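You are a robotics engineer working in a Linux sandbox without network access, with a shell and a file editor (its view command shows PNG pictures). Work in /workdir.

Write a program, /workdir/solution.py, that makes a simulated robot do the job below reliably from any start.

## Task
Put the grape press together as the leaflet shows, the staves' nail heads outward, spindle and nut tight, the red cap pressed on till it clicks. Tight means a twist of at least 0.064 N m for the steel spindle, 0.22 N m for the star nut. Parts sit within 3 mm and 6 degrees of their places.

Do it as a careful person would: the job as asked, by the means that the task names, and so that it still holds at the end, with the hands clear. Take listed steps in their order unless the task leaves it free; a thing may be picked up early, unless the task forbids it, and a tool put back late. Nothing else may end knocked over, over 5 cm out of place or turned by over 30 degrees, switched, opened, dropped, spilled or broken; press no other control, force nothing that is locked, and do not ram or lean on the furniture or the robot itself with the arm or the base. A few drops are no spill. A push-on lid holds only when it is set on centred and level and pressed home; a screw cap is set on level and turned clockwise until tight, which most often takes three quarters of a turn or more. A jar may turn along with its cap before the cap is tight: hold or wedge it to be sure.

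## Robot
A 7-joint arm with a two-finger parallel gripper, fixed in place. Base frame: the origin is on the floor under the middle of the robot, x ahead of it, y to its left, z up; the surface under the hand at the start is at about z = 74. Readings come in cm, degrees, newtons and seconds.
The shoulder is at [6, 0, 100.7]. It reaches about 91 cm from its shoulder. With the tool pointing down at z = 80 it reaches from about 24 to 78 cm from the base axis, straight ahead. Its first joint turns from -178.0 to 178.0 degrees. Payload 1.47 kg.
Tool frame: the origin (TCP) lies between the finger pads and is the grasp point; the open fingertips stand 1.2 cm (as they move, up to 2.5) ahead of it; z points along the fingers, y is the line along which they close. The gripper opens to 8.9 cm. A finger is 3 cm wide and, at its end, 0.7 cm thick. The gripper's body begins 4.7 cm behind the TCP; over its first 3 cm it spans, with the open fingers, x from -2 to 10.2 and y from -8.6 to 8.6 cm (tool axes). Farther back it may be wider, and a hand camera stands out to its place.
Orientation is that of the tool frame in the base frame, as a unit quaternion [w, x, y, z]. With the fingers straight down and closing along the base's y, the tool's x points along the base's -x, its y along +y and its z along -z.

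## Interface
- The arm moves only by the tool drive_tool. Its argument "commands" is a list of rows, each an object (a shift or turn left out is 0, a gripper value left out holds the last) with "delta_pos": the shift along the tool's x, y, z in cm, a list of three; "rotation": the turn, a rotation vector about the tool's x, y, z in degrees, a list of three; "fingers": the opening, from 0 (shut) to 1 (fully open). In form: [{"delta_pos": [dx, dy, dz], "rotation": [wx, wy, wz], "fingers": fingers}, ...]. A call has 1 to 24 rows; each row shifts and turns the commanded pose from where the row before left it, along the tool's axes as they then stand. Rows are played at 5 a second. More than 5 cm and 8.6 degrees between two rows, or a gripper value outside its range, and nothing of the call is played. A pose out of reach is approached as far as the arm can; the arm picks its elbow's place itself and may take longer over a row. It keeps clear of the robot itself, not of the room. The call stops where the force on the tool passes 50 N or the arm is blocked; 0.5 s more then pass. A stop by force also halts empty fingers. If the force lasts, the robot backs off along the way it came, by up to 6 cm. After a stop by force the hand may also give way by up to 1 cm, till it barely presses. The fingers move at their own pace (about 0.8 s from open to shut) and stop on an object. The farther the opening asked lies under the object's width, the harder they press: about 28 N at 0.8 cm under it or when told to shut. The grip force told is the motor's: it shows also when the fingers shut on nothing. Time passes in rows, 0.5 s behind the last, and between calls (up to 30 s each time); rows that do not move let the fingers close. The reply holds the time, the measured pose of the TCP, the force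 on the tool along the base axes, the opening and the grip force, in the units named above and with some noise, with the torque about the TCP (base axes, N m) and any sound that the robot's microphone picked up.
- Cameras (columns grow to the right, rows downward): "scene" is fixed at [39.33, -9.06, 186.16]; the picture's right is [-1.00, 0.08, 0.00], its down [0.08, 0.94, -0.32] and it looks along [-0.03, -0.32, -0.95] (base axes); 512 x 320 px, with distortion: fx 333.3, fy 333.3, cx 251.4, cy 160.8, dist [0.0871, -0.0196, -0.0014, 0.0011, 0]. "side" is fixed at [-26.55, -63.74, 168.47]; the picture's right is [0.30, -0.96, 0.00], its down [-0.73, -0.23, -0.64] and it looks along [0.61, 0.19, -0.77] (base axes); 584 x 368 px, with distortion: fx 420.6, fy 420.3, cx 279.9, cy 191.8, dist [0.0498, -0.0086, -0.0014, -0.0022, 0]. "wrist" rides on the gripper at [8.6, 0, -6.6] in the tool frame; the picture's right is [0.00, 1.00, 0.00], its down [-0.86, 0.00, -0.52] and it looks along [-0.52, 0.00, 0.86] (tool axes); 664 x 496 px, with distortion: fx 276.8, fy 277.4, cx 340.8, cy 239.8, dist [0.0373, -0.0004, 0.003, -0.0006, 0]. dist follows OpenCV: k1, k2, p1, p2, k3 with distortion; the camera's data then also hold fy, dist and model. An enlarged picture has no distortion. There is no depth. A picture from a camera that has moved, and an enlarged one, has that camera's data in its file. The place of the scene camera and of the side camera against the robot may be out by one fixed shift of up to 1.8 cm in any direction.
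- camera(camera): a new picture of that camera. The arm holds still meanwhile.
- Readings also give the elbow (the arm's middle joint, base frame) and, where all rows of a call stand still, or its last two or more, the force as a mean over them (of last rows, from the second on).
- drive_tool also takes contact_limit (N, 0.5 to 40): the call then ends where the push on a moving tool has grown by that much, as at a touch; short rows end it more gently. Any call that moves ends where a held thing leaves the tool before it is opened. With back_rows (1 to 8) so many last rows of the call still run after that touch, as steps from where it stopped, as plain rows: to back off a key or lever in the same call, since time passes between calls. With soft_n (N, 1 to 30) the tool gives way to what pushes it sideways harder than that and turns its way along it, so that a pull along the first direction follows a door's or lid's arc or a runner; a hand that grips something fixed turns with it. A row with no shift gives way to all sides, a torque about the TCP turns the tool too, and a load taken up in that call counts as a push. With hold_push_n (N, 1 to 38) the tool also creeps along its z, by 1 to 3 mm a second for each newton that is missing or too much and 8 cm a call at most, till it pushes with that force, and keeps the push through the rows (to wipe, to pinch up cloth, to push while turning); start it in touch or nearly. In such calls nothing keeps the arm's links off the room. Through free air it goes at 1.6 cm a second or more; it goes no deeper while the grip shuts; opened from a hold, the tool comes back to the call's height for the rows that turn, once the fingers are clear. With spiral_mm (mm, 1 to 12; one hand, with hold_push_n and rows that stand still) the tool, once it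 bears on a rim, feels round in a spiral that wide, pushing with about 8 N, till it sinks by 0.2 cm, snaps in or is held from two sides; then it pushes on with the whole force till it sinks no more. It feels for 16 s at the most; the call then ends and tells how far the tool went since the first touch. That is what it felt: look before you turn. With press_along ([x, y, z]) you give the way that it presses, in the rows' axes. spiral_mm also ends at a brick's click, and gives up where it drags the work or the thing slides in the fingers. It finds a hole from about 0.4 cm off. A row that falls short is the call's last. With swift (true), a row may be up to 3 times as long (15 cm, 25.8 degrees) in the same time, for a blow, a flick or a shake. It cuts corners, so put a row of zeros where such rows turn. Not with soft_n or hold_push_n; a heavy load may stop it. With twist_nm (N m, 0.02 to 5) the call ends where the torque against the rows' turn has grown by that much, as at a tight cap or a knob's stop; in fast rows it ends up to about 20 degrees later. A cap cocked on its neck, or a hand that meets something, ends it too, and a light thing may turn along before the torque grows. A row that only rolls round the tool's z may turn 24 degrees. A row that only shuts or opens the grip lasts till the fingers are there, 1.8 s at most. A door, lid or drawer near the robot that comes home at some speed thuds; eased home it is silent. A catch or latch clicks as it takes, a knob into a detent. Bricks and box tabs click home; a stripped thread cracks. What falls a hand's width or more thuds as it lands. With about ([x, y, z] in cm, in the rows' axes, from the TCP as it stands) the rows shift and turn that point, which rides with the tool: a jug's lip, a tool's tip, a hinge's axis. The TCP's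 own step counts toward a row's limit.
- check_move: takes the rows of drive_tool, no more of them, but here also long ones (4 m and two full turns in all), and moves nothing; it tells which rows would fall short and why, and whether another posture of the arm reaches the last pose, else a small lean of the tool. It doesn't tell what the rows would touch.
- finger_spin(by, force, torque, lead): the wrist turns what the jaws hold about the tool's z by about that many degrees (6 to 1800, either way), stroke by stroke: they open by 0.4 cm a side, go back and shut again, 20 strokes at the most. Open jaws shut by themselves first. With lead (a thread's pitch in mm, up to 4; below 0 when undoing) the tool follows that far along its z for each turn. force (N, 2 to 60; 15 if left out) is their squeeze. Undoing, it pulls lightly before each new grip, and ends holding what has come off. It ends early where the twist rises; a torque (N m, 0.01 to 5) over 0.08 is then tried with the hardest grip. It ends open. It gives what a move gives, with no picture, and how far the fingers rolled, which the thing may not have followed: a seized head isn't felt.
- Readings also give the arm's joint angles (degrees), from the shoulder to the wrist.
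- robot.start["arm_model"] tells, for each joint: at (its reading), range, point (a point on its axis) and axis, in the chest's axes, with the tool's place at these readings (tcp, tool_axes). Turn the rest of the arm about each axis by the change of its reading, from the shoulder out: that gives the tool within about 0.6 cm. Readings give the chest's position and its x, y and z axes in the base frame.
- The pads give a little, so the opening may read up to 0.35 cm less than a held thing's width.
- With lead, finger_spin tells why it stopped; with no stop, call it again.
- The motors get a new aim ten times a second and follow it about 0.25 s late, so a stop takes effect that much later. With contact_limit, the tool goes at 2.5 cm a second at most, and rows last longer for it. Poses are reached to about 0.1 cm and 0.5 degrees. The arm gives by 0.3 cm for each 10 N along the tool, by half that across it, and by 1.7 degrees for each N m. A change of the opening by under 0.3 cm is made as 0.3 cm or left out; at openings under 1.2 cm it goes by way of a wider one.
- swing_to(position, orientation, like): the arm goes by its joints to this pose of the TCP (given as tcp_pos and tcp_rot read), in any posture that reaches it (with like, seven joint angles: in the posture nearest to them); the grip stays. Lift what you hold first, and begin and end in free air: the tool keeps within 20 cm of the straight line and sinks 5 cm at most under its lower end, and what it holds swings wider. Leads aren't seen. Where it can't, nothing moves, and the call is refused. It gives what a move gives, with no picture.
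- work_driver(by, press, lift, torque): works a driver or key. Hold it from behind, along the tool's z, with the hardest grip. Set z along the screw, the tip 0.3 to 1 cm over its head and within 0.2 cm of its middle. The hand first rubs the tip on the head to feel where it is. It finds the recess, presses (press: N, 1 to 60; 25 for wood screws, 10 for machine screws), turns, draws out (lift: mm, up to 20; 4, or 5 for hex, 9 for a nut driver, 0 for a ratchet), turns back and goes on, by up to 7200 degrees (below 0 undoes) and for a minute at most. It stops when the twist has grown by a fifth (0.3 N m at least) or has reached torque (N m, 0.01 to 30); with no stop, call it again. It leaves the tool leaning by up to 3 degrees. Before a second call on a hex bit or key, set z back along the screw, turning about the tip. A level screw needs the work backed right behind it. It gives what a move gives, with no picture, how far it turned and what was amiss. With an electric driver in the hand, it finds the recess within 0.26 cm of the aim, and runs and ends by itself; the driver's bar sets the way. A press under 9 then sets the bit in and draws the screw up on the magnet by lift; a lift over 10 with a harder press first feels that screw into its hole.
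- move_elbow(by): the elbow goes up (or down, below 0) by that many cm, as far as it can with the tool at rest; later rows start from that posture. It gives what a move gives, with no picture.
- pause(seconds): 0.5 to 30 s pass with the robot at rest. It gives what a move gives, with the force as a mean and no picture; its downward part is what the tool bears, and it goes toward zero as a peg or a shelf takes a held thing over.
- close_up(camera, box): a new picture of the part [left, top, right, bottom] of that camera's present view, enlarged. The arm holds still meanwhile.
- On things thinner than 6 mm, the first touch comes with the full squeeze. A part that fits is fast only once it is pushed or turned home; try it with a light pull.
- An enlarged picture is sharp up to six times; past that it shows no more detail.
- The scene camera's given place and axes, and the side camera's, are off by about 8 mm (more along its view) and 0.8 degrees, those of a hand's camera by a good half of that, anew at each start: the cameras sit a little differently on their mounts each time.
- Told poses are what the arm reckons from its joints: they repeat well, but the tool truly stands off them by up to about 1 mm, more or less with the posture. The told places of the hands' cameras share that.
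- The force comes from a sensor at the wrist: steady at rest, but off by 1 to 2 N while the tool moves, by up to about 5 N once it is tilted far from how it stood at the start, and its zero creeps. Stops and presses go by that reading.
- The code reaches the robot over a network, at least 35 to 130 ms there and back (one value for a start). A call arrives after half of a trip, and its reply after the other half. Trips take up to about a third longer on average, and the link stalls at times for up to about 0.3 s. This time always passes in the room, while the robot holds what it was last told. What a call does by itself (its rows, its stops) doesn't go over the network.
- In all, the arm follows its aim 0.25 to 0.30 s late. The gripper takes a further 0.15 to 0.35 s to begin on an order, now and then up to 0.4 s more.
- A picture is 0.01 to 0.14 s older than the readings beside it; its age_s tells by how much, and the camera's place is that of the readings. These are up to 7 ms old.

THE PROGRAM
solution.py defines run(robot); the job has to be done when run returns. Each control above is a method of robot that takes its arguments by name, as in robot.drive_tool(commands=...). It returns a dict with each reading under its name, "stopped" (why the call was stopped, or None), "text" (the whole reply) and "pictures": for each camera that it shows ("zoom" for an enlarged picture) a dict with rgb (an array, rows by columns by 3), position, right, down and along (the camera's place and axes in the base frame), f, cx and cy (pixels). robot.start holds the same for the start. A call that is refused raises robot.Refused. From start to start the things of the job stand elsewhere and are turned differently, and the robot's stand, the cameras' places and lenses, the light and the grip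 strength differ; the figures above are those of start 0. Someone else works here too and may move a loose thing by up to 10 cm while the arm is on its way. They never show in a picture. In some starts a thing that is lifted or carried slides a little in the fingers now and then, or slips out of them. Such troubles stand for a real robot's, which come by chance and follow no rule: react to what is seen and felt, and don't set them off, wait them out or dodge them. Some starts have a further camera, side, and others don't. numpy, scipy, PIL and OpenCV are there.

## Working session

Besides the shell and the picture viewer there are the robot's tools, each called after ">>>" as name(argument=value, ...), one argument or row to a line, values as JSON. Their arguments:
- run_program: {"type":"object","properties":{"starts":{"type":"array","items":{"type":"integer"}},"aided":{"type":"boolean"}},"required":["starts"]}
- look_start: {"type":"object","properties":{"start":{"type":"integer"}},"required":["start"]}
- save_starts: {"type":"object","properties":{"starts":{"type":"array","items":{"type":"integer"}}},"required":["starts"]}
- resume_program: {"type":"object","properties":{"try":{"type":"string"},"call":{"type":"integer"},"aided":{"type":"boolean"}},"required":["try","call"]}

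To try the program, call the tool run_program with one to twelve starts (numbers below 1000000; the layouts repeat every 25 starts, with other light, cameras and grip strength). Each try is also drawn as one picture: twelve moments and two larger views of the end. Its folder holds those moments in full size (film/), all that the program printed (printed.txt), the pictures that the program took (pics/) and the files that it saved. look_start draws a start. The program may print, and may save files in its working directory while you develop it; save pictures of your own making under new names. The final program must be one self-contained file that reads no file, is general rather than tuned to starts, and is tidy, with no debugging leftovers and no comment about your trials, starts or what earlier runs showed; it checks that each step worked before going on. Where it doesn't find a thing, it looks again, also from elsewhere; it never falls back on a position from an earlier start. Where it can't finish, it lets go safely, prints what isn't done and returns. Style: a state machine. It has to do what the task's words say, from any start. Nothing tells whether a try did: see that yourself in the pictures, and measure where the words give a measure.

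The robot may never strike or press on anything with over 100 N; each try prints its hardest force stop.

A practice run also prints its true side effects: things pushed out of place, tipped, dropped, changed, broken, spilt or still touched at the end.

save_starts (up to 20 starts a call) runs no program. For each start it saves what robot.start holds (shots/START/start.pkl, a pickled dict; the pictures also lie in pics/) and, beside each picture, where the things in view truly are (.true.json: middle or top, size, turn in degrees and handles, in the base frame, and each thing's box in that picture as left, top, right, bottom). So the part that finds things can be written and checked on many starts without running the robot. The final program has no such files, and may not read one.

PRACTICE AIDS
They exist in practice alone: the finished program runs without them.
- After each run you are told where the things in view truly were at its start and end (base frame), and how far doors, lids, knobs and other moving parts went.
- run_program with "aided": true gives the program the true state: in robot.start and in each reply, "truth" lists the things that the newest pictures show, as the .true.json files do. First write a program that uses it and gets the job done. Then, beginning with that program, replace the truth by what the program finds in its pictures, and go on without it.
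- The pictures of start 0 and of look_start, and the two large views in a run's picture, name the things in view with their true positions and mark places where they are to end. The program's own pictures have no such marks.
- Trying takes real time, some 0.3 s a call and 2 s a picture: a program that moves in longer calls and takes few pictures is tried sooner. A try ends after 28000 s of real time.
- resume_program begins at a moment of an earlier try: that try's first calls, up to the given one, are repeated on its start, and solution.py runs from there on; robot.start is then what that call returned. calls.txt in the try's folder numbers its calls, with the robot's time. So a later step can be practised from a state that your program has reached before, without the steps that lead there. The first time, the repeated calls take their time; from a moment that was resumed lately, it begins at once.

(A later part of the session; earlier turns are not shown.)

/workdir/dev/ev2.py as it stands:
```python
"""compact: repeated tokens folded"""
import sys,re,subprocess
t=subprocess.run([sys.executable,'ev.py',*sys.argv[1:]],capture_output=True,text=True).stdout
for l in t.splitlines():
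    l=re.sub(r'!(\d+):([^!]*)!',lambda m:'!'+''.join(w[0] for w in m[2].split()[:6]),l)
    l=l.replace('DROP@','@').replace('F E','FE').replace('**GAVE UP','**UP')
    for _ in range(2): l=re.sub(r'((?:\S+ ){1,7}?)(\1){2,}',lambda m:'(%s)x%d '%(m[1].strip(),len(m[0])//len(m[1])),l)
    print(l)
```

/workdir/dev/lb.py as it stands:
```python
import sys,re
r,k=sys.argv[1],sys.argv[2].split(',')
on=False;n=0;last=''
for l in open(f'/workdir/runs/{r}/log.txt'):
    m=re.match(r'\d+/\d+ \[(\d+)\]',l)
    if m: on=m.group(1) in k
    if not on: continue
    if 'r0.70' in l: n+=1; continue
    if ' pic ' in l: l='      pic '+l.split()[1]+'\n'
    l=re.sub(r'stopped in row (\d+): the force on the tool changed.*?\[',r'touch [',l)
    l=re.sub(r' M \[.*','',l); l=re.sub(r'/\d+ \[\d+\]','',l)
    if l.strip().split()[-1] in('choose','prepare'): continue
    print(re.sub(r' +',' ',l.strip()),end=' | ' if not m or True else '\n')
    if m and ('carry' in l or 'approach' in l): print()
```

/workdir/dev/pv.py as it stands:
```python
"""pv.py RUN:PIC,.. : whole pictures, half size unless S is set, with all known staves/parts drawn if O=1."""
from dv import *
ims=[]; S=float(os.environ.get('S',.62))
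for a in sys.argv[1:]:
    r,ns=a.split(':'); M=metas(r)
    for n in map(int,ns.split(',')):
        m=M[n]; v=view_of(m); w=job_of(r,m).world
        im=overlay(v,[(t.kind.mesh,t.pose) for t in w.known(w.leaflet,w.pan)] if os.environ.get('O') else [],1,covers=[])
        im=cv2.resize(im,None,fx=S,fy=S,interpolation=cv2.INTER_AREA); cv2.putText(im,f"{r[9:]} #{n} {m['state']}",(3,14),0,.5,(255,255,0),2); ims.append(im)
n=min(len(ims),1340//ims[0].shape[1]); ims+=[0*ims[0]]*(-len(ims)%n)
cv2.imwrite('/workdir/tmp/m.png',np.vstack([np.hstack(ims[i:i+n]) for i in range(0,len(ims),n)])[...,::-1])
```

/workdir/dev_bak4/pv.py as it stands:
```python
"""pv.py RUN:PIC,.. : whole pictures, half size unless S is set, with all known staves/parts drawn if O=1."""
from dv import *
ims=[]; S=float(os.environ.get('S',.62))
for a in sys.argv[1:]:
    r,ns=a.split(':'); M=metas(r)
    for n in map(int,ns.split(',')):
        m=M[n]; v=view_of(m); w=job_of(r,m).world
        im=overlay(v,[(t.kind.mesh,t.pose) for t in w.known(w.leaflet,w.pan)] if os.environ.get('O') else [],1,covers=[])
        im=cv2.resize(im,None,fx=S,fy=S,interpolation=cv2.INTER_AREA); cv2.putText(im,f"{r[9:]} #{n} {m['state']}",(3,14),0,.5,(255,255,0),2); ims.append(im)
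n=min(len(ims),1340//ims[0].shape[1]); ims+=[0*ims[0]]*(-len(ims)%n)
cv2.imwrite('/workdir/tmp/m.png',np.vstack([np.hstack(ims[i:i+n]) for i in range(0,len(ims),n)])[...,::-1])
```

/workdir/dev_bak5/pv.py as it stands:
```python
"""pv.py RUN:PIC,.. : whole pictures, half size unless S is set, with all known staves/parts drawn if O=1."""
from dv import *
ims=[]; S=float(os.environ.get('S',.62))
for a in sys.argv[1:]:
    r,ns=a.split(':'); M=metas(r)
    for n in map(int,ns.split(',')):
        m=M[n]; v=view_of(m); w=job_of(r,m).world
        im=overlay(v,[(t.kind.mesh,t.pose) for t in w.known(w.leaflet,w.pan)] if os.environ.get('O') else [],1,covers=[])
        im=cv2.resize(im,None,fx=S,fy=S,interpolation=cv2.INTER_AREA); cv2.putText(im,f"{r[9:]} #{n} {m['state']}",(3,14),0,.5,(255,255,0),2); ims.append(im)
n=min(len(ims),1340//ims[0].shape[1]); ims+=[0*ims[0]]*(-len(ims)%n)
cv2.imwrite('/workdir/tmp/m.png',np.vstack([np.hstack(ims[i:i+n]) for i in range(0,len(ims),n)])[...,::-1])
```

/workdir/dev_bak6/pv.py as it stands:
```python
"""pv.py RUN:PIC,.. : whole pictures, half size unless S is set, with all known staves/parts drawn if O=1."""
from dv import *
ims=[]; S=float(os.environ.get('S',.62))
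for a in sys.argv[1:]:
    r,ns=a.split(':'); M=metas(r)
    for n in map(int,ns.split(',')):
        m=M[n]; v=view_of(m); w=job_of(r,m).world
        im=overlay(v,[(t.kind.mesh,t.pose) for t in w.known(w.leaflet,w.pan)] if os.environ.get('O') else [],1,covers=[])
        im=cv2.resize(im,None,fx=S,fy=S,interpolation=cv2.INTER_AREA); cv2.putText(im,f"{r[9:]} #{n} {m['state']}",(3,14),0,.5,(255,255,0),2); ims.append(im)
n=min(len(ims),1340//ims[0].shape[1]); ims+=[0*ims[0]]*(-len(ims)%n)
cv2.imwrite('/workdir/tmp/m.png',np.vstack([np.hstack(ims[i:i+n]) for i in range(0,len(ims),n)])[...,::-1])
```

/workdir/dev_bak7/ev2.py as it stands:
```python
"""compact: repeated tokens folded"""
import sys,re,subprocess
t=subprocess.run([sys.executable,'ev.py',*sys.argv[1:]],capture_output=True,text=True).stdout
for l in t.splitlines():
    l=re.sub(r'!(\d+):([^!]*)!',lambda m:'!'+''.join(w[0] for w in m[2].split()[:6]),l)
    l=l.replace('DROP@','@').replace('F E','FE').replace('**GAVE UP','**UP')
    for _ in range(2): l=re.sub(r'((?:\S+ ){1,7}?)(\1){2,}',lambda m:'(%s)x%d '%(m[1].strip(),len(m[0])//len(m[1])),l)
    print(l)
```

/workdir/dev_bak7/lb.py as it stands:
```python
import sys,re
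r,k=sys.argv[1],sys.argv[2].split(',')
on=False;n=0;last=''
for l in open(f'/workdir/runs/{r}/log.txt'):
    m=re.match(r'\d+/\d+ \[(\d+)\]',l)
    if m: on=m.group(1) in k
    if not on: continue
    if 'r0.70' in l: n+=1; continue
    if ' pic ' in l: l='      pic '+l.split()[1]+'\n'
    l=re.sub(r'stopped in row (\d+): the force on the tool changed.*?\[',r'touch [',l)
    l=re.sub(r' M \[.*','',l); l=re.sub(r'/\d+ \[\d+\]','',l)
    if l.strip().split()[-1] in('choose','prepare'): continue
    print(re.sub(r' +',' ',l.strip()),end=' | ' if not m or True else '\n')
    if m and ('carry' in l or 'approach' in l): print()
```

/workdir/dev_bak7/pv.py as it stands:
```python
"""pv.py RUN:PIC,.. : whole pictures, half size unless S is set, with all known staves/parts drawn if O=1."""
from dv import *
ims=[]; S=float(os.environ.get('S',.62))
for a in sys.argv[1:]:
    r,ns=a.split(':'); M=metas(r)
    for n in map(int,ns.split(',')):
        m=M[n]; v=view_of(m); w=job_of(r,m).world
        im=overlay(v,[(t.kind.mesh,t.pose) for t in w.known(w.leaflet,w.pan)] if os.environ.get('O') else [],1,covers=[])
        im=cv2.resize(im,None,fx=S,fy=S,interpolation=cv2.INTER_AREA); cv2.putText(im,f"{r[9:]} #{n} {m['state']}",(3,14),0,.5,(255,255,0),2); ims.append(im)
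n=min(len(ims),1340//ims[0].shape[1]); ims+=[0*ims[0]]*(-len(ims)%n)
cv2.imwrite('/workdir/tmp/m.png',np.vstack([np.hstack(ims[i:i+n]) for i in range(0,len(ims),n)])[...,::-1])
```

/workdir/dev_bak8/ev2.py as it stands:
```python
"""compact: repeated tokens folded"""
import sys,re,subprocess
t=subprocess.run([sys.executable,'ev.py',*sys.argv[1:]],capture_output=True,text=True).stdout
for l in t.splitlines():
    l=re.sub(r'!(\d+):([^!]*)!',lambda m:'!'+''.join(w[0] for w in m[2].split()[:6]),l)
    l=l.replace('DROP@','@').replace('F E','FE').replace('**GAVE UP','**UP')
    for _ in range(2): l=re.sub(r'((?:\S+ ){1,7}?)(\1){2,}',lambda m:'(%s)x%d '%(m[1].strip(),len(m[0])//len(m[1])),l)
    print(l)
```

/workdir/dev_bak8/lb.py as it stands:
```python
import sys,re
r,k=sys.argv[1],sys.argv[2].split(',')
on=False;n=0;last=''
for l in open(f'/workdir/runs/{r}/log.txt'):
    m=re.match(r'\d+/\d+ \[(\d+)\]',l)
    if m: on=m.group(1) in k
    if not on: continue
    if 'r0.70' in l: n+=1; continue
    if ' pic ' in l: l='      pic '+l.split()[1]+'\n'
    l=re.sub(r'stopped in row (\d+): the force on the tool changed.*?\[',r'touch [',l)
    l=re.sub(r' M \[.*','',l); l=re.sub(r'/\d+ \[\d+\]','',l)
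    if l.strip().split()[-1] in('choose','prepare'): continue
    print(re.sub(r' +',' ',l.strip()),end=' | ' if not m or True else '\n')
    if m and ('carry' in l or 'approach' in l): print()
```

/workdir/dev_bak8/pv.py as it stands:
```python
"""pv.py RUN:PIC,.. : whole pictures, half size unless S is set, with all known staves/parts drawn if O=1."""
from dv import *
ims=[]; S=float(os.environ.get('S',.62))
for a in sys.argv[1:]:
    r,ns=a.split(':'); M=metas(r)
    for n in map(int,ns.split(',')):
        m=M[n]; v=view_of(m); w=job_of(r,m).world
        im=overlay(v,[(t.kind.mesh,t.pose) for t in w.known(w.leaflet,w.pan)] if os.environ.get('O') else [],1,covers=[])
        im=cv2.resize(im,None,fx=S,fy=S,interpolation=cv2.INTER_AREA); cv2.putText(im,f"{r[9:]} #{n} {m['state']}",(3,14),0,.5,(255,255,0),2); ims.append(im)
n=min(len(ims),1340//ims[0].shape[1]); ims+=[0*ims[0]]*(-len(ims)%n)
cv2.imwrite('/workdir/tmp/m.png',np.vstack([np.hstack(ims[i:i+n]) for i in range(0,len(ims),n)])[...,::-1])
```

>>> run_program(
  starts=[214,215,220,222,239,240,245,247,200,202],
)

```text
start 214: the program ran to its end; ended at 1184 s after 665 calls; force stops 0; side effects: none; picture: runs/038_start214/film.png
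truly, at the start (base frame, cm): press pan middle [54.0, 44.0, 78.3], turned -44.0 degrees; oak stave middle [16.3, 50.0, 79.2], turned -42.0 degrees; oak stave middle [19.7, 53.7, 79.2], turned -42.0 degrees; oak stave middle [23.0, 57.4, 79.2], turned -42.0 degrees; oak stave middle [26.4, 61.2, 79.2], turned -42.0 degrees; oak stave middle [29.7, 64.9, 79.2], turned -42.0 degrees; oak stave middle [20.0, 46.7, 79.2], turned -42.0 degrees; oak stave middle [23.4, 50.4, 79.2], turned -42.0 degrees; oak stave middle [26.7, 54.1, 79.2], turned -42.0 degrees; oak stave middle [30.1, 57.8, 79.2], turned -42.0 degrees; oak stave middle [33.4, 61.5, 79.2], turned -42.0 degrees; drain grid middle [74.3, 30.6, 75.7], turned -60.0 degrees; iron hoop middle [34.1, 35.1, 74.7], turned -46.0 degrees; pressing board middle [68.1, 21.9, 78.0], turned -49.0 degrees; pressing board middle [84.1, 11.9, 78.0], turned 76.0 degrees; thrust plate middle [49.1, 18.6, 74.5], turned 118.0 degrees
truly, at the end (base frame, cm): press pan middle [51.6, 41.9, 78.3], turned -43.0 degrees; oak stave middle [48.8, 51.0, 85.4], turned 173.0 degrees; oak stave middle [45.3, 50.3, 85.4], turned -152.0 degrees; oak stave middle [42.8, 47.7, 85.4], turned -115.0 degrees; oak stave middle [42.3, 44.2, 85.4], turned -79.0 degrees; oak stave middle [44.1, 41.1, 85.4], turned -43.0 degrees; oak stave middle [52.1, 49.4, 85.4], turned 136.0 degrees; oak stave middle [53.7, 46.3, 85.4], turned 100.0 degrees; oak stave middle [53.2, 42.7, 85.4], turned 64.0 degrees; oak stave middle [50.8, 40.2, 85.4], turned 29.0 degrees; oak stave middle [47.3, 39.5, 85.4], turned -8.0 degrees; drain grid middle [48.1, 45.3, 82.7], turned -24.0 degrees; iron hoop middle [47.9, 45.3, 88.9], turned -43.0 degrees; pressing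 board middle [50.0, 47.2, 86.6], turned -44.0 degrees; pressing board middle [46.2, 43.4, 86.6], turned 137.0 degrees; thrust plate middle [48.1, 45.3, 91.1], turned 135.0 degrees
excess -0.02
The press is put together.
done 20 t 1183.7 real 1555

start 215: the program ran to its end; ended at 1158 s after 667 calls; force stops 1, the hardest at 50 N; side effects: none; picture: runs/038_start215/film.png
truly, at the start (base frame, cm): press pan middle [31.0, 49.7, 78.3], turned -43.0 degrees; oak stave middle [-2.4, 57.3, 79.2], turned -51.0 degrees; oak stave middle [1.4, 60.5, 79.2], turned -51.0 degrees; oak stave middle [5.3, 63.6, 79.2], turned -51.0 degrees; oak stave middle [9.2, 66.8, 79.2], turned -51.0 degrees; oak stave middle [13.0, 70.0, 79.2], turned -51.0 degrees; oak stave middle [0.7, 53.4, 79.2], turned -51.0 degrees; oak stave middle [4.6, 56.6, 79.2], turned -51.0 degrees; oak stave middle [8.5, 59.8, 79.2], turned -51.0 degrees; oak stave middle [12.3, 62.9, 79.2], turned -51.0 degrees; oak stave middle [16.2, 66.1, 79.2], turned -51.0 degrees; drain grid middle [53.0, 39.5, 75.7], turned -30.0 degrees; iron hoop middle [13.8, 38.3, 74.7], turned -42.0 degrees; pressing board middle [47.7, 4.6, 78.0], turned -162.0 degrees; pressing board middle [60.1, 29.5, 78.0], turned 60.0 degrees; thrust plate middle [29.1, 28.9, 74.5], turned -50.0 degrees
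truly, at the end (base frame, cm): press pan middle [31.0, 49.8, 78.3], turned -43.0 degrees; oak stave middle [24.6, 58.2, 85.4], turned -152.0 degrees; oak stave middle [22.1, 55.6, 85.4], turned -115.0 degrees; oak stave middle [21.7, 52.0, 85.4], turned -79.0 degrees; oak stave middle [30.2, 48.1, 85.4], turned 29.0 degrees; oak stave middle [26.7, 47.4, 85.4], turned -6.0 degrees; oak stave middle [28.1, 58.9, 85.4], turned 173.0 degrees; oak stave middle [31.4, 57.4, 85.4], turned 137.0 degrees; oak stave middle [33.1, 54.2, 85.4], turned 101.0 degrees; oak stave middle [32.7, 50.7, 85.4], turned 65.0 degrees; oak stave middle [23.4, 48.9, 85.4], turned -43.0 degrees; drain grid middle [27.4, 53.1, 82.7], turned 20.0 degrees; iron hoop middle [27.4, 53.1, 88.9], turned -43.0 degrees; pressing board middle [29.2, 55.1, 86.6], turned -43.0 degrees; pressing board middle [25.6, 51.2, 86.6], turned 137.0 degrees; thrust plate middle [27.4, 53.2, 91.1], turned -54.0 degrees
excess 0.03
Trouble in 'grasp': the fingers missed the drain grid
Trouble in 'grasp': the cup is caught
The press is put together.
done 20 t 1158.2 real 1587

start 220: the program ran to its end; ended at 1085 s after 610 calls; force stops 0; side effects: none; picture: runs/038_start220/film.png
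truly, at the start (base frame, cm): press pan middle [49.8, 42.0, 78.3], turned -50.0 degrees; oak stave middle [14.4, 50.6, 79.2], turned -41.0 degrees; oak stave middle [17.7, 54.4, 79.2], turned -41.0 degrees; oak stave middle [21.0, 58.2, 79.2], turned -41.0 degrees; oak stave middle [24.2, 61.9, 79.2], turned -41.0 degrees; oak stave middle [27.5, 65.7, 79.2], turned -41.0 degrees; oak stave middle [18.2, 47.3, 79.2], turned -41.0 degrees; oak stave middle [21.5, 51.1, 79.2], turned -41.0 degrees; oak stave middle [24.7, 54.9, 79.2], turned -41.0 degrees; oak stave middle [28.0, 58.7, 79.2], turned -41.0 degrees; oak stave middle [31.3, 62.5, 79.2], turned -41.0 degrees; drain grid middle [71.0, 27.5, 75.7], turned -58.0 degrees; iron hoop middle [27.6, 32.1, 74.7], turned 160.0 degrees; pressing board middle [56.6, 16.7, 78.0], turned -56.0 degrees; pressing board middle [82.1, 17.5, 78.0], turned -22.0 degrees; thrust plate middle [43.2, 18.0, 74.5], turned 155.0 degrees
truly, at the end (base frame, cm): press pan middle [49.8, 42.0, 78.3], turned -50.0 degrees; oak stave middle [48.1, 51.4, 85.4], turned 166.0 degrees; oak stave middle [44.5, 51.1, 85.4], turned -158.0 degrees; oak stave middle [41.7, 48.7, 85.4], turned -122.0 degrees; oak stave middle [40.9, 45.3, 85.4], turned -86.0 degrees; oak stave middle [42.2, 42.0, 85.4], turned -50.0 degrees; oak stave middle [51.1, 49.5, 85.4], turned 130.0 degrees; oak stave middle [52.4, 46.1, 85.4], turned 94.0 degrees; oak stave middle [51.6, 42.7, 85.4], turned 59.0 degrees; oak stave middle [48.8, 40.4, 85.4], turned 22.0 degrees; oak stave middle [45.3, 40.1, 85.4], turned -14.0 degrees; drain grid middle [46.7, 45.8, 82.7], turned -48.0 degrees; iron hoop middle [46.7, 45.7, 88.9], turned -49.0 degrees; pressing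 board middle [48.7, 47.6, 86.6], turned -50.0 degrees; pressing board middle [44.7, 44.0, 86.6], turned 131.0 degrees; thrust plate middle [46.7, 45.8, 91.1], turned 165.0 degrees
excess 0.04
The press is put together.
done 20 t 1084.9 real 1481

start 222: the program ran to its end; ended at 1526 s after 975 calls; force stops 0; side effects: none; picture: runs/038_start222/film.png
truly, at the start (base frame, cm): press pan middle [70.0, 1.6, 78.3], turned 89.0 degrees; oak stave middle [50.3, 27.5, 79.2], turned -89.0 degrees; oak stave middle [55.3, 27.6, 79.2], turned -89.0 degrees; oak stave middle [60.3, 27.7, 79.2], turned -89.0 degrees; oak stave middle [65.3, 27.7, 79.2], turned -89.0 degrees; oak stave middle [70.3, 27.8, 79.2], turned -89.0 degrees; oak stave middle [50.4, 22.5, 79.2], turned -89.0 degrees; oak stave middle [55.4, 22.6, 79.2], turned -89.0 degrees; oak stave middle [60.4, 22.7, 79.2], turned -89.0 degrees; oak stave middle [65.4, 22.7, 79.2], turned -89.0 degrees; oak stave middle [70.4, 22.8, 79.2], turned -89.0 degrees; drain grid middle [72.4, -27.2, 75.7], turned -113.0 degrees; iron hoop middle [47.6, 6.8, 74.7], turned -81.0 degrees; pressing board middle [59.2, -29.0, 78.0], turned 94.0 degrees; pressing board middle [70.6, -46.8, 78.0], turned -24.0 degrees; thrust plate middle [43.9, -16.2, 74.5], turned -8.0 degrees
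truly, at the end (base frame, cm): press pan middle [67.7, 1.7, 78.3], turned 89.0 degrees; oak stave middle [72.2, -6.7, 85.4], turned 53.0 degrees; oak stave middle [69.3, -8.7, 85.4], turned 17.0 degrees; oak stave middle [65.7, -8.7, 85.4], turned -19.0 degrees; oak stave middle [62.8, -6.6, 85.4], turned -55.0 degrees; oak stave middle [61.8, -3.1, 85.4], turned -91.0 degrees; oak stave middle [73.4, -3.4, 85.4], turned 88.0 degrees; oak stave middle [72.4, 0.0, 85.4], turned 124.0 degrees; oak stave middle [69.6, 2.2, 85.4], turned 160.0 degrees; oak stave middle [65.9, 2.4, 85.4], turned -163.0 degrees; oak stave middle [63.0, 0.3, 85.4], turned -127.0 degrees; drain grid middle [67.6, -3.3, 82.7], turned -174.0 degrees; iron hoop middle [67.6, -3.1, 88.9], turned 89.0 degrees; pressing board middle [70.4, -3.3, 86.6], turned -91.0 degrees; pressing board middle [64.9, -3.1, 86.6], turned 89.0 degrees; thrust plate middle [67.7, -3.2, 91.1], turned 20.0 degrees
excess 0.00
Trouble in 'feel': the spindle does not go in
Trouble in 'feel': the spindle does not go in
Trouble in 'feel': the spindle does not go in
Trouble in 'feel': the spindle does not go in
Trouble in 'carry': it slipped out of the fingers
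Trouble in 'grasp': the fingers missed the cap
The press is put together.
done 20 t 1525.8 real 1912

start 239: the program ran to its end; ended at 1221 s after 671 calls; force stops 0; side effects: none; picture: runs/038_start239/film.png
truly, at the start (base frame, cm): press pan middle [54.0, 44.0, 78.3], turned -44.0 degrees; oak stave middle [16.3, 50.0, 79.2], turned -42.0 degrees; oak stave middle [19.7, 53.7, 79.2], turned -42.0 degrees; oak stave middle [23.0, 57.4, 79.2], turned -42.0 degrees; oak stave middle [26.4, 61.2, 79.2], turned -42.0 degrees; oak stave middle [29.7, 64.9, 79.2], turned -42.0 degrees; oak stave middle [20.0, 46.7, 79.2], turned -42.0 degrees; oak stave middle [23.4, 50.4, 79.2], turned -42.0 degrees; oak stave middle [26.7, 54.1, 79.2], turned -42.0 degrees; oak stave middle [30.1, 57.8, 79.2], turned -42.0 degrees; oak stave middle [33.4, 61.5, 79.2], turned -42.0 degrees; drain grid middle [74.3, 30.6, 75.7], turned -60.0 degrees; iron hoop middle [34.1, 35.1, 74.7], turned -46.0 degrees; pressing board middle [68.1, 21.9, 78.0], turned -49.0 degrees; pressing board middle [84.1, 11.9, 78.0], turned 76.0 degrees; thrust plate middle [49.1, 18.6, 74.5], turned 118.0 degrees
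truly, at the end (base frame, cm): press pan middle [51.9, 41.7, 78.3], turned -43.0 degrees; oak stave middle [49.0, 50.8, 85.4], turned 173.0 degrees; oak stave middle [45.5, 50.2, 85.4], turned -152.0 degrees; oak stave middle [43.0, 47.6, 85.4], turned -115.0 degrees; oak stave middle [42.6, 44.0, 85.4], turned -79.0 degrees; oak stave middle [44.3, 40.8, 85.4], turned -43.0 degrees; oak stave middle [52.3, 49.3, 85.4], turned 137.0 degrees; oak stave middle [54.0, 46.1, 85.4], turned 101.0 degrees; oak stave middle [53.6, 42.6, 85.4], turned 65.0 degrees; oak stave middle [51.1, 40.0, 85.4], turned 29.0 degrees; oak stave middle [47.5, 39.3, 85.4], turned -7.0 degrees; drain grid middle [48.3, 45.1, 82.7], turned -23.0 degrees; iron hoop middle [48.3, 45.0, 88.9], turned -43.0 degrees; pressing board middle [50.2, 47.1, 86.6], turned -43.0 degrees; pressing board middle [46.4, 43.0, 86.6], turned 137.0 degrees; thrust plate middle [48.4, 45.1, 91.1], turned 134.0 degrees
excess 0.01
Trouble in 'carry': it slipped out of the fingers
The press is put together.
done 20 t 1221.2 real 1688

start 240: the program ran to its end; ended at 1025 s after 591 calls; force stops 0; side effects: none; picture: runs/038_start240/film.png
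truly, at the start (base frame, cm): press pan middle [31.0, 49.7, 78.3], turned -43.0 degrees; oak stave middle [-2.4, 57.3, 79.2], turned -51.0 degrees; oak stave middle [1.4, 60.5, 79.2], turned -51.0 degrees; oak stave middle [5.3, 63.6, 79.2], turned -51.0 degrees; oak stave middle [9.2, 66.8, 79.2], turned -51.0 degrees; oak stave middle [13.0, 70.0, 79.2], turned -51.0 degrees; oak stave middle [0.7, 53.4, 79.2], turned -51.0 degrees; oak stave middle [4.6, 56.6, 79.2], turned -51.0 degrees; oak stave middle [8.5, 59.8, 79.2], turned -51.0 degrees; oak stave middle [12.3, 62.9, 79.2], turned -51.0 degrees; oak stave middle [16.2, 66.1, 79.2], turned -51.0 degrees; drain grid middle [53.0, 39.5, 75.7], turned -30.0 degrees; iron hoop middle [13.8, 38.3, 74.7], turned -42.0 degrees; pressing board middle [47.7, 4.6, 78.0], turned -162.0 degrees; pressing board middle [60.1, 29.5, 78.0], turned 60.0 degrees; thrust plate middle [29.1, 28.9, 74.5], turned -50.0 degrees
truly, at the end (base frame, cm): press pan middle [31.0, 49.7, 78.3], turned -43.0 degrees; oak stave middle [24.7, 58.2, 85.4], turned -151.0 degrees; oak stave middle [22.2, 55.6, 85.4], turned -115.0 degrees; oak stave middle [21.8, 52.0, 85.4], turned -79.0 degrees; oak stave middle [30.2, 48.1, 85.4], turned 29.0 degrees; oak stave middle [26.7, 47.3, 85.4], turned -7.0 degrees; oak stave middle [28.2, 58.9, 85.4], turned 173.0 degrees; oak stave middle [31.5, 57.4, 85.4], turned 137.0 degrees; oak stave middle [33.1, 54.2, 85.4], turned 101.0 degrees; oak stave middle [32.7, 50.6, 85.4], turned 65.0 degrees; oak stave middle [23.5, 48.9, 85.4], turned -43.0 degrees; drain grid middle [27.4, 53.1, 82.7], turned -7.0 degrees; iron hoop middle [27.4, 53.2, 88.9], turned -44.0 degrees; pressing board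 middle [29.3, 55.2, 86.6], turned -43.0 degrees; pressing board middle [25.6, 51.2, 86.6], turned 137.0 degrees; thrust plate middle [27.4, 53.2, 91.1], turned -54.0 degrees
excess 0.02
The press is put together.
done 20 t 1025.1 real 1420

start 245: the program ran to its end; ended at 1084 s after 613 calls; force stops 0; side effects: none; picture: runs/038_start245/film.png
truly, at the start (base frame, cm): press pan middle [49.8, 42.0, 78.3], turned -50.0 degrees; oak stave middle [14.4, 50.6, 79.2], turned -41.0 degrees; oak stave middle [17.7, 54.4, 79.2], turned -41.0 degrees; oak stave middle [21.0, 58.2, 79.2], turned -41.0 degrees; oak stave middle [24.2, 61.9, 79.2], turned -41.0 degrees; oak stave middle [27.5, 65.7, 79.2], turned -41.0 degrees; oak stave middle [18.2, 47.3, 79.2], turned -41.0 degrees; oak stave middle [21.5, 51.1, 79.2], turned -41.0 degrees; oak stave middle [24.7, 54.9, 79.2], turned -41.0 degrees; oak stave middle [28.0, 58.7, 79.2], turned -41.0 degrees; oak stave middle [31.3, 62.5, 79.2], turned -41.0 degrees; drain grid middle [71.0, 27.5, 75.7], turned -58.0 degrees; iron hoop middle [27.6, 32.1, 74.7], turned 160.0 degrees; pressing board middle [56.6, 16.7, 78.0], turned -56.0 degrees; pressing board middle [82.1, 17.5, 78.0], turned -22.0 degrees; thrust plate middle [43.2, 18.0, 74.5], turned 155.0 degrees
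truly, at the end (base frame, cm): press pan middle [49.8, 42.0, 78.3], turned -50.0 degrees; oak stave middle [48.0, 51.3, 85.4], turned 166.0 degrees; oak stave middle [44.5, 51.1, 85.4], turned -158.0 degrees; oak stave middle [41.8, 48.8, 85.4], turned -122.0 degrees; oak stave middle [40.9, 45.3, 85.4], turned -86.0 degrees; oak stave middle [42.2, 42.0, 85.4], turned -50.0 degrees; oak stave middle [51.1, 49.5, 85.4], turned 130.0 degrees; oak stave middle [52.4, 46.2, 85.4], turned 94.0 degrees; oak stave middle [51.6, 42.7, 85.4], turned 58.0 degrees; oak stave middle [48.9, 40.4, 85.4], turned 23.0 degrees; oak stave middle [45.3, 40.1, 85.4], turned -14.0 degrees; drain grid middle [46.6, 45.8, 82.7], turned -46.0 degrees; iron hoop middle [46.6, 45.8, 88.9], turned -50.0 degrees; pressing board middle [48.7, 47.5, 86.6], turned -50.0 degrees; pressing board middle [44.6, 44.1, 86.6], turned 130.0 degrees; thrust plate middle [46.7, 45.8, 91.1], turned 165.0 degrees
excess -0.04
The press is put together.
done 20 t 1084.0 real 1444

start 247: the program ran to its end; ended at 1140 s after 663 calls; force stops 0; side effects: none; picture: runs/038_start247/film.png
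truly, at the start (base frame, cm): press pan middle [70.0, 1.5, 78.3], turned 89.0 degrees; oak stave middle [50.3, 27.5, 79.2], turned -89.0 degrees; oak stave middle [55.3, 27.5, 79.2], turned -89.0 degrees; oak stave middle [60.3, 27.6, 79.2], turned -89.0 degrees; oak stave middle [65.3, 27.7, 79.2], turned -89.0 degrees; oak stave middle [70.3, 27.8, 79.2], turned -89.0 degrees; oak stave middle [50.4, 22.5, 79.2], turned -89.0 degrees; oak stave middle [55.4, 22.5, 79.2], turned -89.0 degrees; oak stave middle [60.4, 22.6, 79.2], turned -89.0 degrees; oak stave middle [65.4, 22.7, 79.2], turned -89.0 degrees; oak stave middle [70.4, 22.8, 79.2], turned -89.0 degrees; drain grid middle [72.4, -27.2, 75.7], turned -113.0 degrees; iron hoop middle [47.6, 6.8, 74.7], turned -81.0 degrees; pressing board middle [59.2, -29.1, 78.0], turned 94.0 degrees; pressing board middle [70.6, -46.8, 78.0], turned -24.0 degrees; thrust plate middle [43.9, -16.2, 74.5], turned -8.0 degrees
truly, at the end (base frame, cm): press pan middle [67.9, 1.5, 78.3], turned 89.0 degrees; oak stave middle [72.4, -6.8, 85.4], turned 52.0 degrees; oak stave middle [69.4, -8.9, 85.4], turned 17.0 degrees; oak stave middle [65.9, -8.8, 85.4], turned -19.0 degrees; oak stave middle [63.0, -6.7, 85.4], turned -55.0 degrees; oak stave middle [62.0, -3.2, 85.4], turned -92.0 degrees; oak stave middle [73.6, -3.5, 85.4], turned 89.0 degrees; oak stave middle [72.6, 0.0, 85.4], turned 125.0 degrees; oak stave middle [69.7, 2.1, 85.4], turned 161.0 degrees; oak stave middle [66.1, 2.2, 85.4], turned -163.0 degrees; oak stave middle [63.1, 0.2, 85.4], turned -127.0 degrees; drain grid middle [67.8, -3.3, 82.7], turned -83.0 degrees; iron hoop middle [67.8, -3.4, 88.9], turned 88.0 degrees; pressing board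 middle [65.0, -3.2, 86.6], turned 89.0 degrees; pressing board middle [70.5, -3.3, 86.6], turned -91.0 degrees; thrust plate middle [67.9, -3.4, 91.1], turned 20.0 degrees
excess -0.08
Trouble in 'carry': it slipped out of the fingers
Trouble in 'grasp': the fingers missed the pressing board
The press is put together.
done 20 t 1139.7 real 1502

start 200: the program ran to its end; ended at 1374 s after 747 calls; force stops 0; side effects: none; picture: runs/038_start200/film.png
truly, at the start (base frame, cm): press pan middle [51.2, -43.7, 78.3], turned -134.0 degrees; oak stave middle [60.5, -13.8, 79.2], turned -135.0 degrees; oak stave middle [64.0, -17.3, 79.2], turned -135.0 degrees; oak stave middle [67.5, -20.9, 79.2], turned -135.0 degrees; oak stave middle [71.1, -24.4, 79.2], turned -135.0 degrees; oak stave middle [74.6, -27.9, 79.2], turned -135.0 degrees; oak stave middle [56.9, -17.3, 79.2], turned -135.0 degrees; oak stave middle [60.5, -20.9, 79.2], turned -135.0 degrees; oak stave middle [64.0, -24.4, 79.2], turned -135.0 degrees; oak stave middle [67.5, -27.9, 79.2], turned -135.0 degrees; oak stave middle [71.1, -31.5, 79.2], turned -135.0 degrees; drain grid middle [33.7, -68.9, 75.7], turned 89.0 degrees; iron hoop middle [42.9, -25.2, 74.7], turned -131.0 degrees; pressing board middle [27.0, -56.5, 78.0], turned -133.0 degrees; pressing board middle [22.4, -81.0, 78.0], turned -168.0 degrees; thrust plate middle [29.1, -39.1, 74.5], turned -119.0 degrees
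truly, at the end (base frame, cm): press pan middle [51.2, -43.7, 78.3], turned -134.0 degrees; oak stave middle [60.4, -40.9, 85.4], turned 82.0 degrees; oak stave middle [59.7, -37.4, 85.4], turned 118.0 degrees; oak stave middle [57.1, -35.0, 85.4], turned 155.0 degrees; oak stave middle [53.6, -34.5, 85.4], turned -170.0 degrees; oak stave middle [50.4, -36.3, 85.4], turned -134.0 degrees; oak stave middle [58.8, -44.2, 85.4], turned 46.0 degrees; oak stave middle [55.7, -45.9, 85.4], turned 10.0 degrees; oak stave middle [52.1, -45.4, 85.4], turned -26.0 degrees; oak stave middle [49.6, -42.9, 85.4], turned -61.0 degrees; oak stave middle [48.9, -39.4, 85.4], turned -98.0 degrees; drain grid middle [54.7, -40.2, 82.7], turned 116.0 degrees; iron hoop middle [54.6, -40.2, 88.9], turned -134.0 degrees; pressing board middle [56.7, -42.1, 86.6], turned -134.0 degrees; pressing board middle [52.7, -38.3, 86.6], turned 46.0 degrees; thrust plate middle [54.7, -40.2, 91.1], turned -114.0 degrees
excess 0.02
Trouble in 'drag': there is no way to get at the spout
Trouble in 'find': the spout is not to be seen
The press is put together.
done 20 t 1373.9 real 1821

start 202: the program ran to its end; ended at 1207 s after 662 calls; force stops 0; side effects: none; picture: runs/038_start202/film.png
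truly, at the start (base frame, cm): press pan middle [68.0, 2.5, 78.3], turned -95.0 degrees; oak stave middle [47.5, 29.2, 79.2], turned -80.0 degrees; oak stave middle [52.4, 30.0, 79.2], turned -80.0 degrees; oak stave middle [57.4, 30.9, 79.2], turned -80.0 degrees; oak stave middle [62.3, 31.7, 79.2], turned -80.0 degrees; oak stave middle [67.2, 32.6, 79.2], turned -80.0 degrees; oak stave middle [48.3, 24.3, 79.2], turned -80.0 degrees; oak stave middle [53.3, 25.1, 79.2], turned -80.0 degrees; oak stave middle [58.2, 26.0, 79.2], turned -80.0 degrees; oak stave middle [63.1, 26.8, 79.2], turned -80.0 degrees; oak stave middle [68.1, 27.6, 79.2], turned -80.0 degrees; drain grid middle [72.2, -25.0, 75.7], turned -110.0 degrees; iron hoop middle [47.8, 4.9, 74.7], turned -87.0 degrees; pressing board middle [57.9, -21.1, 78.0], turned -89.0 degrees; pressing board middle [72.4, -41.7, 78.0], turned 128.0 degrees; thrust plate middle [50.4, -29.6, 74.5], turned 12.0 degrees
truly, at the end (base frame, cm): press pan middle [67.9, 2.5, 78.3], turned -95.0 degrees; oak stave middle [73.3, 10.3, 85.4], turned 121.0 degrees; oak stave middle [70.6, 12.7, 85.4], turned 157.0 degrees; oak stave middle [67.1, 13.0, 85.4], turned -167.0 degrees; oak stave middle [64.0, 11.2, 85.4], turned -131.0 degrees; oak stave middle [62.6, 7.9, 85.4], turned -95.0 degrees; oak stave middle [74.2, 6.9, 85.4], turned 85.0 degrees; oak stave middle [72.8, 3.5, 85.4], turned 49.0 degrees; oak stave middle [69.7, 1.7, 85.4], turned 13.0 degrees; oak stave middle [66.1, 2.0, 85.4], turned -23.0 degrees; oak stave middle [63.4, 4.4, 85.4], turned -59.0 degrees; drain grid middle [68.4, 7.3, 82.7], turned -64.0 degrees; iron hoop middle [68.4, 7.3, 88.9], turned -95.0 degrees; pressing board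 middle [71.2, 7.0, 86.6], turned -95.0 degrees; pressing board middle [65.8, 7.5, 86.6], turned 85.0 degrees; thrust plate middle [68.4, 7.3, 91.1], turned 37.0 degrees
excess -0.07
Trouble in 'grasp': the fingers missed the star nut
The press is put together.
done 20 t 1207.3 real 1666
```

```bash
cd /workdir/dev; python ev2.py 038; echo; python lb.py 038_start215 18 | cut -c1-1500
```

```text
200 | E D !tinwtg F spin | grid | 6*st | stav (f)x3 | 3*st | hoop | boar | boar>20 E boar | plat | nut | cap | cup | E F !sintbs FE spou>22 E spou | [20] 1374s
202 | E spou~>22 spin | grid | 6*st | stav (f)x3 | 1*st | stav f | 1*st | hoop | boar | boar>0 E boar | plat | nut !fmsn E nut | cap | cup | E spou | [20] 1207s
214 | hoop>0 pan>0 E spou~>22 spin | grid | 1*st | stav f f | 8*st | E hoop | boar | boar | plat | nut | cap | cup | E spou>22 E spou | [20] 1184s
215 | E spou~>22 spin | grid !fmdg E grid | 10*st | hoop | boar | boar | plat | nut | cap | cup !cic (f)x3 E cup | E FE spou | [20] 1158s
220 | spin | grid | 10*st | hoop | boar | boar>0 E boar | plat | nut | cap | cup | E spou>22 E spou | [20] 1085s
222 | pan>0 spin ((f)x8 !sdngi)x4 (f)x5 E spin | grid !isoof FE grid (f)x3 | 10*st | hoop | boar | boar>0 E boar f | plat | nut | cap !fmc E FE cap | cup | E spou>0 f E spou | [20] 1526s
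239 | hoop>0 !isoof FE hoop>0 pan>0 E spou~>22 spin | grid | 6*st | stav f | 3*st | E hoop | boar | boar | plat | nut | cap | cup | E spou f | [20] 1221s
240 | E spou~>22 spin | grid | 10*st | hoop | boar | boar | plat | nut | cap | cup | E spou | [20] 1025s
245 | spin | grid | 10*st | hoop | boar | boar>0 E boar | plat | nut | cap | cup | E spou>22 E spou | [20] 1084s
247 | pan>0 spin | grid | 10*st | hoop !isoof E hoop | boar !fmpb boar>0 E boar | E boar | plat | nut | cap | cup | E spou | [20] 1140s

974 next_step | 974 approach cup w5.5 o7.2 take [50. 29. 79. -0. 0. 0.] leave [52. 54. 80. -0. 0. 65.] -> pan | 
pic 72 | 979 grasp | stop stopped in row 3: the force on the tool passed its limit at 50 N (the readings are from after the stop); the c [24.27 22.13 80.63] F [-0.2, -1.0, 2.5] | TROUBLE the cup is caught | 985 recover | 986 carry w 5.15 F [ 0.3 -0.1 -0.1] | 
pic 73 | fit cup r0.25 s0.24 [-0.02 0. -0.01] [-0. 0.2 -0. ] | 988 lower | stop touch [24.34 22.2 80.69] F [0.1, -0.2, -0.1] | 991 feel [0.07 0.06 1.98] F [ 0.1 -0.2 -0.1] | 992 carry w 5.15 F [ 0.1 -0.3 0. ] | 
pic 74 | fit cup r0.25 s0.29 [-0.05 0. 0. ] [-0. 0.7 -0. ] | 994 lower | stop touch [24.32 22.27 80.66] F [-0.2, -0.5, 0.7] | 997 feel [0.01 0.07 1.95] F [-0.2 -0.5 0.7] | 998 carry w 5.15 F [ 0.6 -0.2 -0.3] | 
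pic 75 | fit cup r0.25 s0.26 [-0.01 0.01 -0.02] [ 0. -0.3 -0. ] | 999 lower | stop touch [24.34 22.18 80.66] F [0.0, -0.8, 1.5] | 1002 feel [ 0.03 -0.02 1.97] F [ 0. -0.8 1.5] | 1002 release [ 0.03 -0.02 1.97] F [ 0. -0.8 1.5] | 1004 check | 1005 next_step | 1005 examine | pic 76 | pic 77 | pic 78 | out cup 1.31 [24.7 21.8 76.1] [-0. -0. -1.] 0.82 [24.5 21.3 77.2] [-0.06 0.42 0.9 ] | 1019 next_step | 1019 approach cup w5.5 o7.2 take [49. 29. 79. 0. 0. 34.] leave [52. 54. 80. -0. 0. 65.] -> pan | 
pic 79 | fit cup r0.25 s0.83 [ 0. 0.01 -0.01] [-0.3 -0. -0. ] | 1036 grasp | 1042 carry w 5.6 F [ 0.4 -0.4 -1.1] | 
pic 80 | fit cup r0.25 s0.77 [-0.01 -0.02 0.1 ] [ 0.1 -0.2 0. ] | fit pan+ r0.25 s0.72 [ 0.01 0.03 -0.02] [-0. 0. -0.1] | 1047 lower | stop touch [39.07 42.16 79.95] F [0.2, -0.3, 0.5] | 1052 release [ 0.01 -0.02 0.09] F [ 0.2 -0.3 0.5] | 1054 check | pic 81 | fit pan+ r0.25 s0.68 [ 0.03 -0.02 -0.02] [-0. 0. 0.] | fit cup r0.50 s0.86 [-0. 0. 0.09] [ 0. 0. -0.] | 
```

```bash
cd /workdir/dev; python lb.py 038_start222 0 | head -14 | cut -c1-900
```

```text
0 survey | pic 1 | pic 2 | pic 3 | 16 calibrate | pic 4 | pic 5 | pic 6 | 37 gauge | stop touch [69.89 -3.31 83.44] F [-0.4, 0.1, 1.0] | 53 identify excess 0.00 | pic 7 | pic 8 | 63 arrange | 63 make_room | 63 approach pan w2.0 o3.6 take [ 0. 59. 84. -0. -0. -53.] leave [ 0. 56. 84. -0. -0. -53.] -> table0 | 
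pic 9 | fit pan+ r0.25 s0.81 [-0.03 -0.01 -0.02] [ 0. -0. -0.] | 83 grasp | 88 slide | pic 10 | fit pan+ r0.25 s0.76 [ 0.09 -0.11 -0.01] [ 0. -0. -0.1] | 97 arrange | 97 next_step | 97 approach spindle w1.2 o2.8 take [-33. 51. 88. -0. -0. -3.] leave [ -3. 62. 94. -0. -0. -82.] -> pan | 
pic 11 | fit stand+ r0.25 s0.78 [ 0. -0.1 -0. ] [ 0. 0. -0.] | fit spindle r0.25 s0.85 [ 0.03 -0.02 0. ] [0.1 0.1 0. ] | colour 0.56 | 103 grasp | 109 carry w 1.16 F [ 0.2 0.2 -1.2] | 
pic 12 | fit spindle r0.25 s0.56 [-0.01 -0.01 0. ] [ 0.1 -0.3 -0. ] | fit pan+ r0.25 s0.77 [-0.07 -0.01 -0.01] [ 0. -0. -0.] | 118 lower | stop touch [67.64 -3.32 95.46] F [0.9, 0.3, -1.2] | 120 feel [-0.01 0.08 1.29] F [ 0.9 0.3 -1.2] | 122 carry w 1.11 F [ 0.1 0.4 -1. ] | 
pic 13 | fit spindle r0.25 s0.52 [0.05 0.01 0. ] [-0.1 0.8 0. ] | fit pan+ r0.25 s0.76 [ 0.01 -0.01 -0.02] [ 0. -0. -0.] | 124 lower | stop touch [67.68 -3.38 95.16] F [-0.9, 0.3, 0.8] | 127 feel [ 0.02 -0.02 0.98] F [-0.9 0.3 0.8] | 128 carry w 1.11 F [ 0.4 0.3 -0.6] | 
pic 14 | fit spindle r0.25 s0.64 [0.04 0. 0.02] [-0. -0. 0.] | fit pan+ r0.25 s0.76 [ 0.01 0.03 -0.01] [ 0. -0. 0.] | 130 lower [-0.14 0.03] | stop touch [67.63 -3.41 95.21] F [2.9, 0.2, -1.2] | 132 feel [ 0.01 -0.02 1.02] F [ 2.9 0.2 -1.2] | 133 carry w 1.11 F [ 0.2 0.2 -0.4] | 
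pic 15 | fit spindle r0.25 s0.63 [0.04 0.01 0.01] [-0.1 0.7 0. ] | fit pan+ r0.25 s0.76 [-0.01 -0.02 -0.01] [ 0. -0. 0.] | 135 lower [ 0.14 -0.03] | stop touch [67.67 -3.4 95.14] F [-3.4, -0.3, 1.1] | 137 feel [ 0.02 -0.02 0.94] F [-3.4 -0.3 1.1] | 138 carry w 1.11 F [ 0. 0. -2.1] | 
pic 16 | fit spindle r0.25 s0.57 [-0.03 -0.01 0. ] [0.1 0.1 0. ] | fit pan+ r0.25 s0.77 [-0.01 0.01 -0.01] [ 0. -0. -0.] | 140 lower [-0.03 -0.14] | stop touch [67.65 -3.4 95.18] F [0.0, 0.3, 0.8] | 142 feel [ 0.01 -0.05 0.97] F [0. 0.3 0.8] | 144 carry w 1.11 F [ 0.4 0.1 -0.8] | 
pic 17 | fit spindle r0.25 s0.63 [0.12 0.01 0.03] [-0.1 0.3 0. ] | fit pan+ r0.25 s0.77 [-0.01 -0. -0.01] [ 0. -0. 0.] | 145 lower [0.03 0.14] | stop touch [67.65 -3.36 95.19] F [-0.4, -0.1, 0.7] | 148 feel [0.02 0.08 0.95] F [-0.4 -0.1 0.7] | 149 carry w 1.11 F [ 0.2 0.5 -0.4] | 
pic 18 | fit spindle r0.25 s0.64 [0. 0. 0.02] [-0.1 -0.3 -0. ] | fit pan+ r0.25 s0.75 [ 0.01 0. -0.01] [ 0. -0. 0.] | 151 lower [-0.26 -0.05] | stop touch [67.46 -3.47 95.48] F [0.4, 0.4, 0.8] | 153 feel [-0.17 -0. 1.22] F [0.4 0.4 0.8] | 154 carry w 1.11 F [ 0.2 0.3 -0.9] | 
pic 19 | fit spindle r0.25 s0.67 [ 0.06 -0.03 0.01] [ 0.3 -0.5 -0. ] | fit pan+ r0.25 s0.74 [ 0.01 -0.01 -0.01] [ 0. -0. 0.] | 156 lower [ 0.23 -0.15] | stop touch [67.86 -3.76 95.47] F [0.2, 0.5, 0.8] | 158 feel [ 0.24 -0.19 1.19] F [0.2 0.5 0.8] | TROUBLE the spindle does not go in | 158 recover | 159 carry w 1.11 F [ 0.2 0.2 -1.3] | 
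pic 20 | fit spindle r0.25 s0.71 [ 0.02 -0. 0.03] [ 0.1 -0.2 0. ] | fit stand+ r0.25 s0.73 [-0. 0.05 -0. ] [ 0. 0. -0.] | 167 lower | stop touch [ 48.77 -27.63 91.75] F [0.0, 0.1, 0.4] | 169 feel [ 0.15 -0.02 3.6 ] F [0. 0.1 0.4] | 170 carry w 1.11 F [ 0.1 0.4 -0.9] | 
pic 21 | fit spindle r0.25 s0.67 [0.05 0.01 0.02] [-0.1 0.6 0. ] | fit stand+ r0.25 s0.72 [-0.06 0.01 -0. ] [-0. 0. -0.] | 172 lower | stop touch [ 48.66 -27.68 92.96] F [0.1, 0.3, 0.3] | 175 feel [ 0.09 -0.08 4.79] F [0.1 0.3 0.3] | 176 carry w 1.11 F [-0.1 0.4 -1.1] | 
pic 22 | fit spindle r0.25 s0.68 [-0.02 0. 0.01] [-0. -0.1 0. ] | fit stand+ r0.25 s0.76 [-0.02 -0.01 -0. ] [0. 0. 0.] | 177 lower [0.07 0.12] | stop touch [ 48.67 -27.45 92.91] F [0.1, 0.2, 0.1] | 179 feel [0.11 0.16 4.73] F [0.1 0.2 0.1] | 180 carry w 1.11 F [-0.2 0.3 -1. ] | 
```

```bash
cd /workdir/dev; grep -n -A12 "\[18\] approach cup" ../runs/038_start215/log.txt | head -16 | cut -c1-330; grep -B8 -A3 "^.* 98[0-9]\.[0-9] s" ../runs/038_start215/calls.txt | head -30 | tr '\n' ';'; O=1 S=.66 python pv.py 038_start215:72,73,77
```

```text
425:974/1380 [18] approach cup w5.5 o7.2 take [50. 29. 79. -0.  0.  0.] leave [52. 54. 80. -0.  0. 65.] -> pan
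426-      pic 72 err [0. 0. 0.] q [ 52 -26  -1 163  -1  44   1]
427-      fit cup r0.70 s0.85 [-0.02  0.03 -0.01] [0.  0.  0.1]
428-979/1385 [18] grasp 
429-      stop stopped in row 3: the force on the tool passed its limit at 50 N (the readings are from after the stop); the c  [24.27 22.13 80.63] F [-0.2, -1.0, 2.5] M [-0.04, -0.01, -0.03] w 5.24
430-   TROUBLE the cup is caught
431-985/1389 [18] recover 
432-986/1391 [18] carry w 5.15 F [ 0.3 -0.1 -0.1]
433-      pic 73 err [0. 0. 0.] q [ 51 -20  -1 164   0  36   0]
434-      fit cup r0.25 s0.24 [-0.02  0.   -0.01] [-0.   0.2 -0. ]
435-      fit cup r0.70 s0.32 [-0.22  0.   -0.06] [-0.1 -0.3  0. ]
436-      fit cup r0.70 s0.29 [-0.04  0.   -0.1 ] [-0.  -1.9  0. ]
437-      fit cup r0.70 s0.28 [-0.19  0.   -0.1 ] [ 0.1 -0.7 -0. ]
--
588:1019/1437 [18] approach cup w5.5 o7.2 take [49. 29. 79.  0.  0. 34.] leave [52. 54. 80. -0.  0. 65.] -> pan
589-      pic 79 err [0. 0. 0.] q [ 43 -26   7 162   4  44  31]
553 971.5 s drive_tool;554 972.9 s drive_tool;555 973.7 s drive_tool;556 973.7 s camera;557 975.5 s drive_tool;558 978.3 s drive_tool;559 979.1 s drive_tool;560 979.2 s camera;561 980.0 s drive_tool;562 981.7 s drive_tool;563 983.1 s drive_tool;564 984.6 s drive_tool;565 986.4 s drive_tool;566 987.2 s drive_tool;567 987.9 s drive_tool;568 988.0 s camera;569 989.6 s drive_tool;570 991.0 s drive_tool;571 992.0 s drive_tool;572 992.8 s drive_tool;
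```

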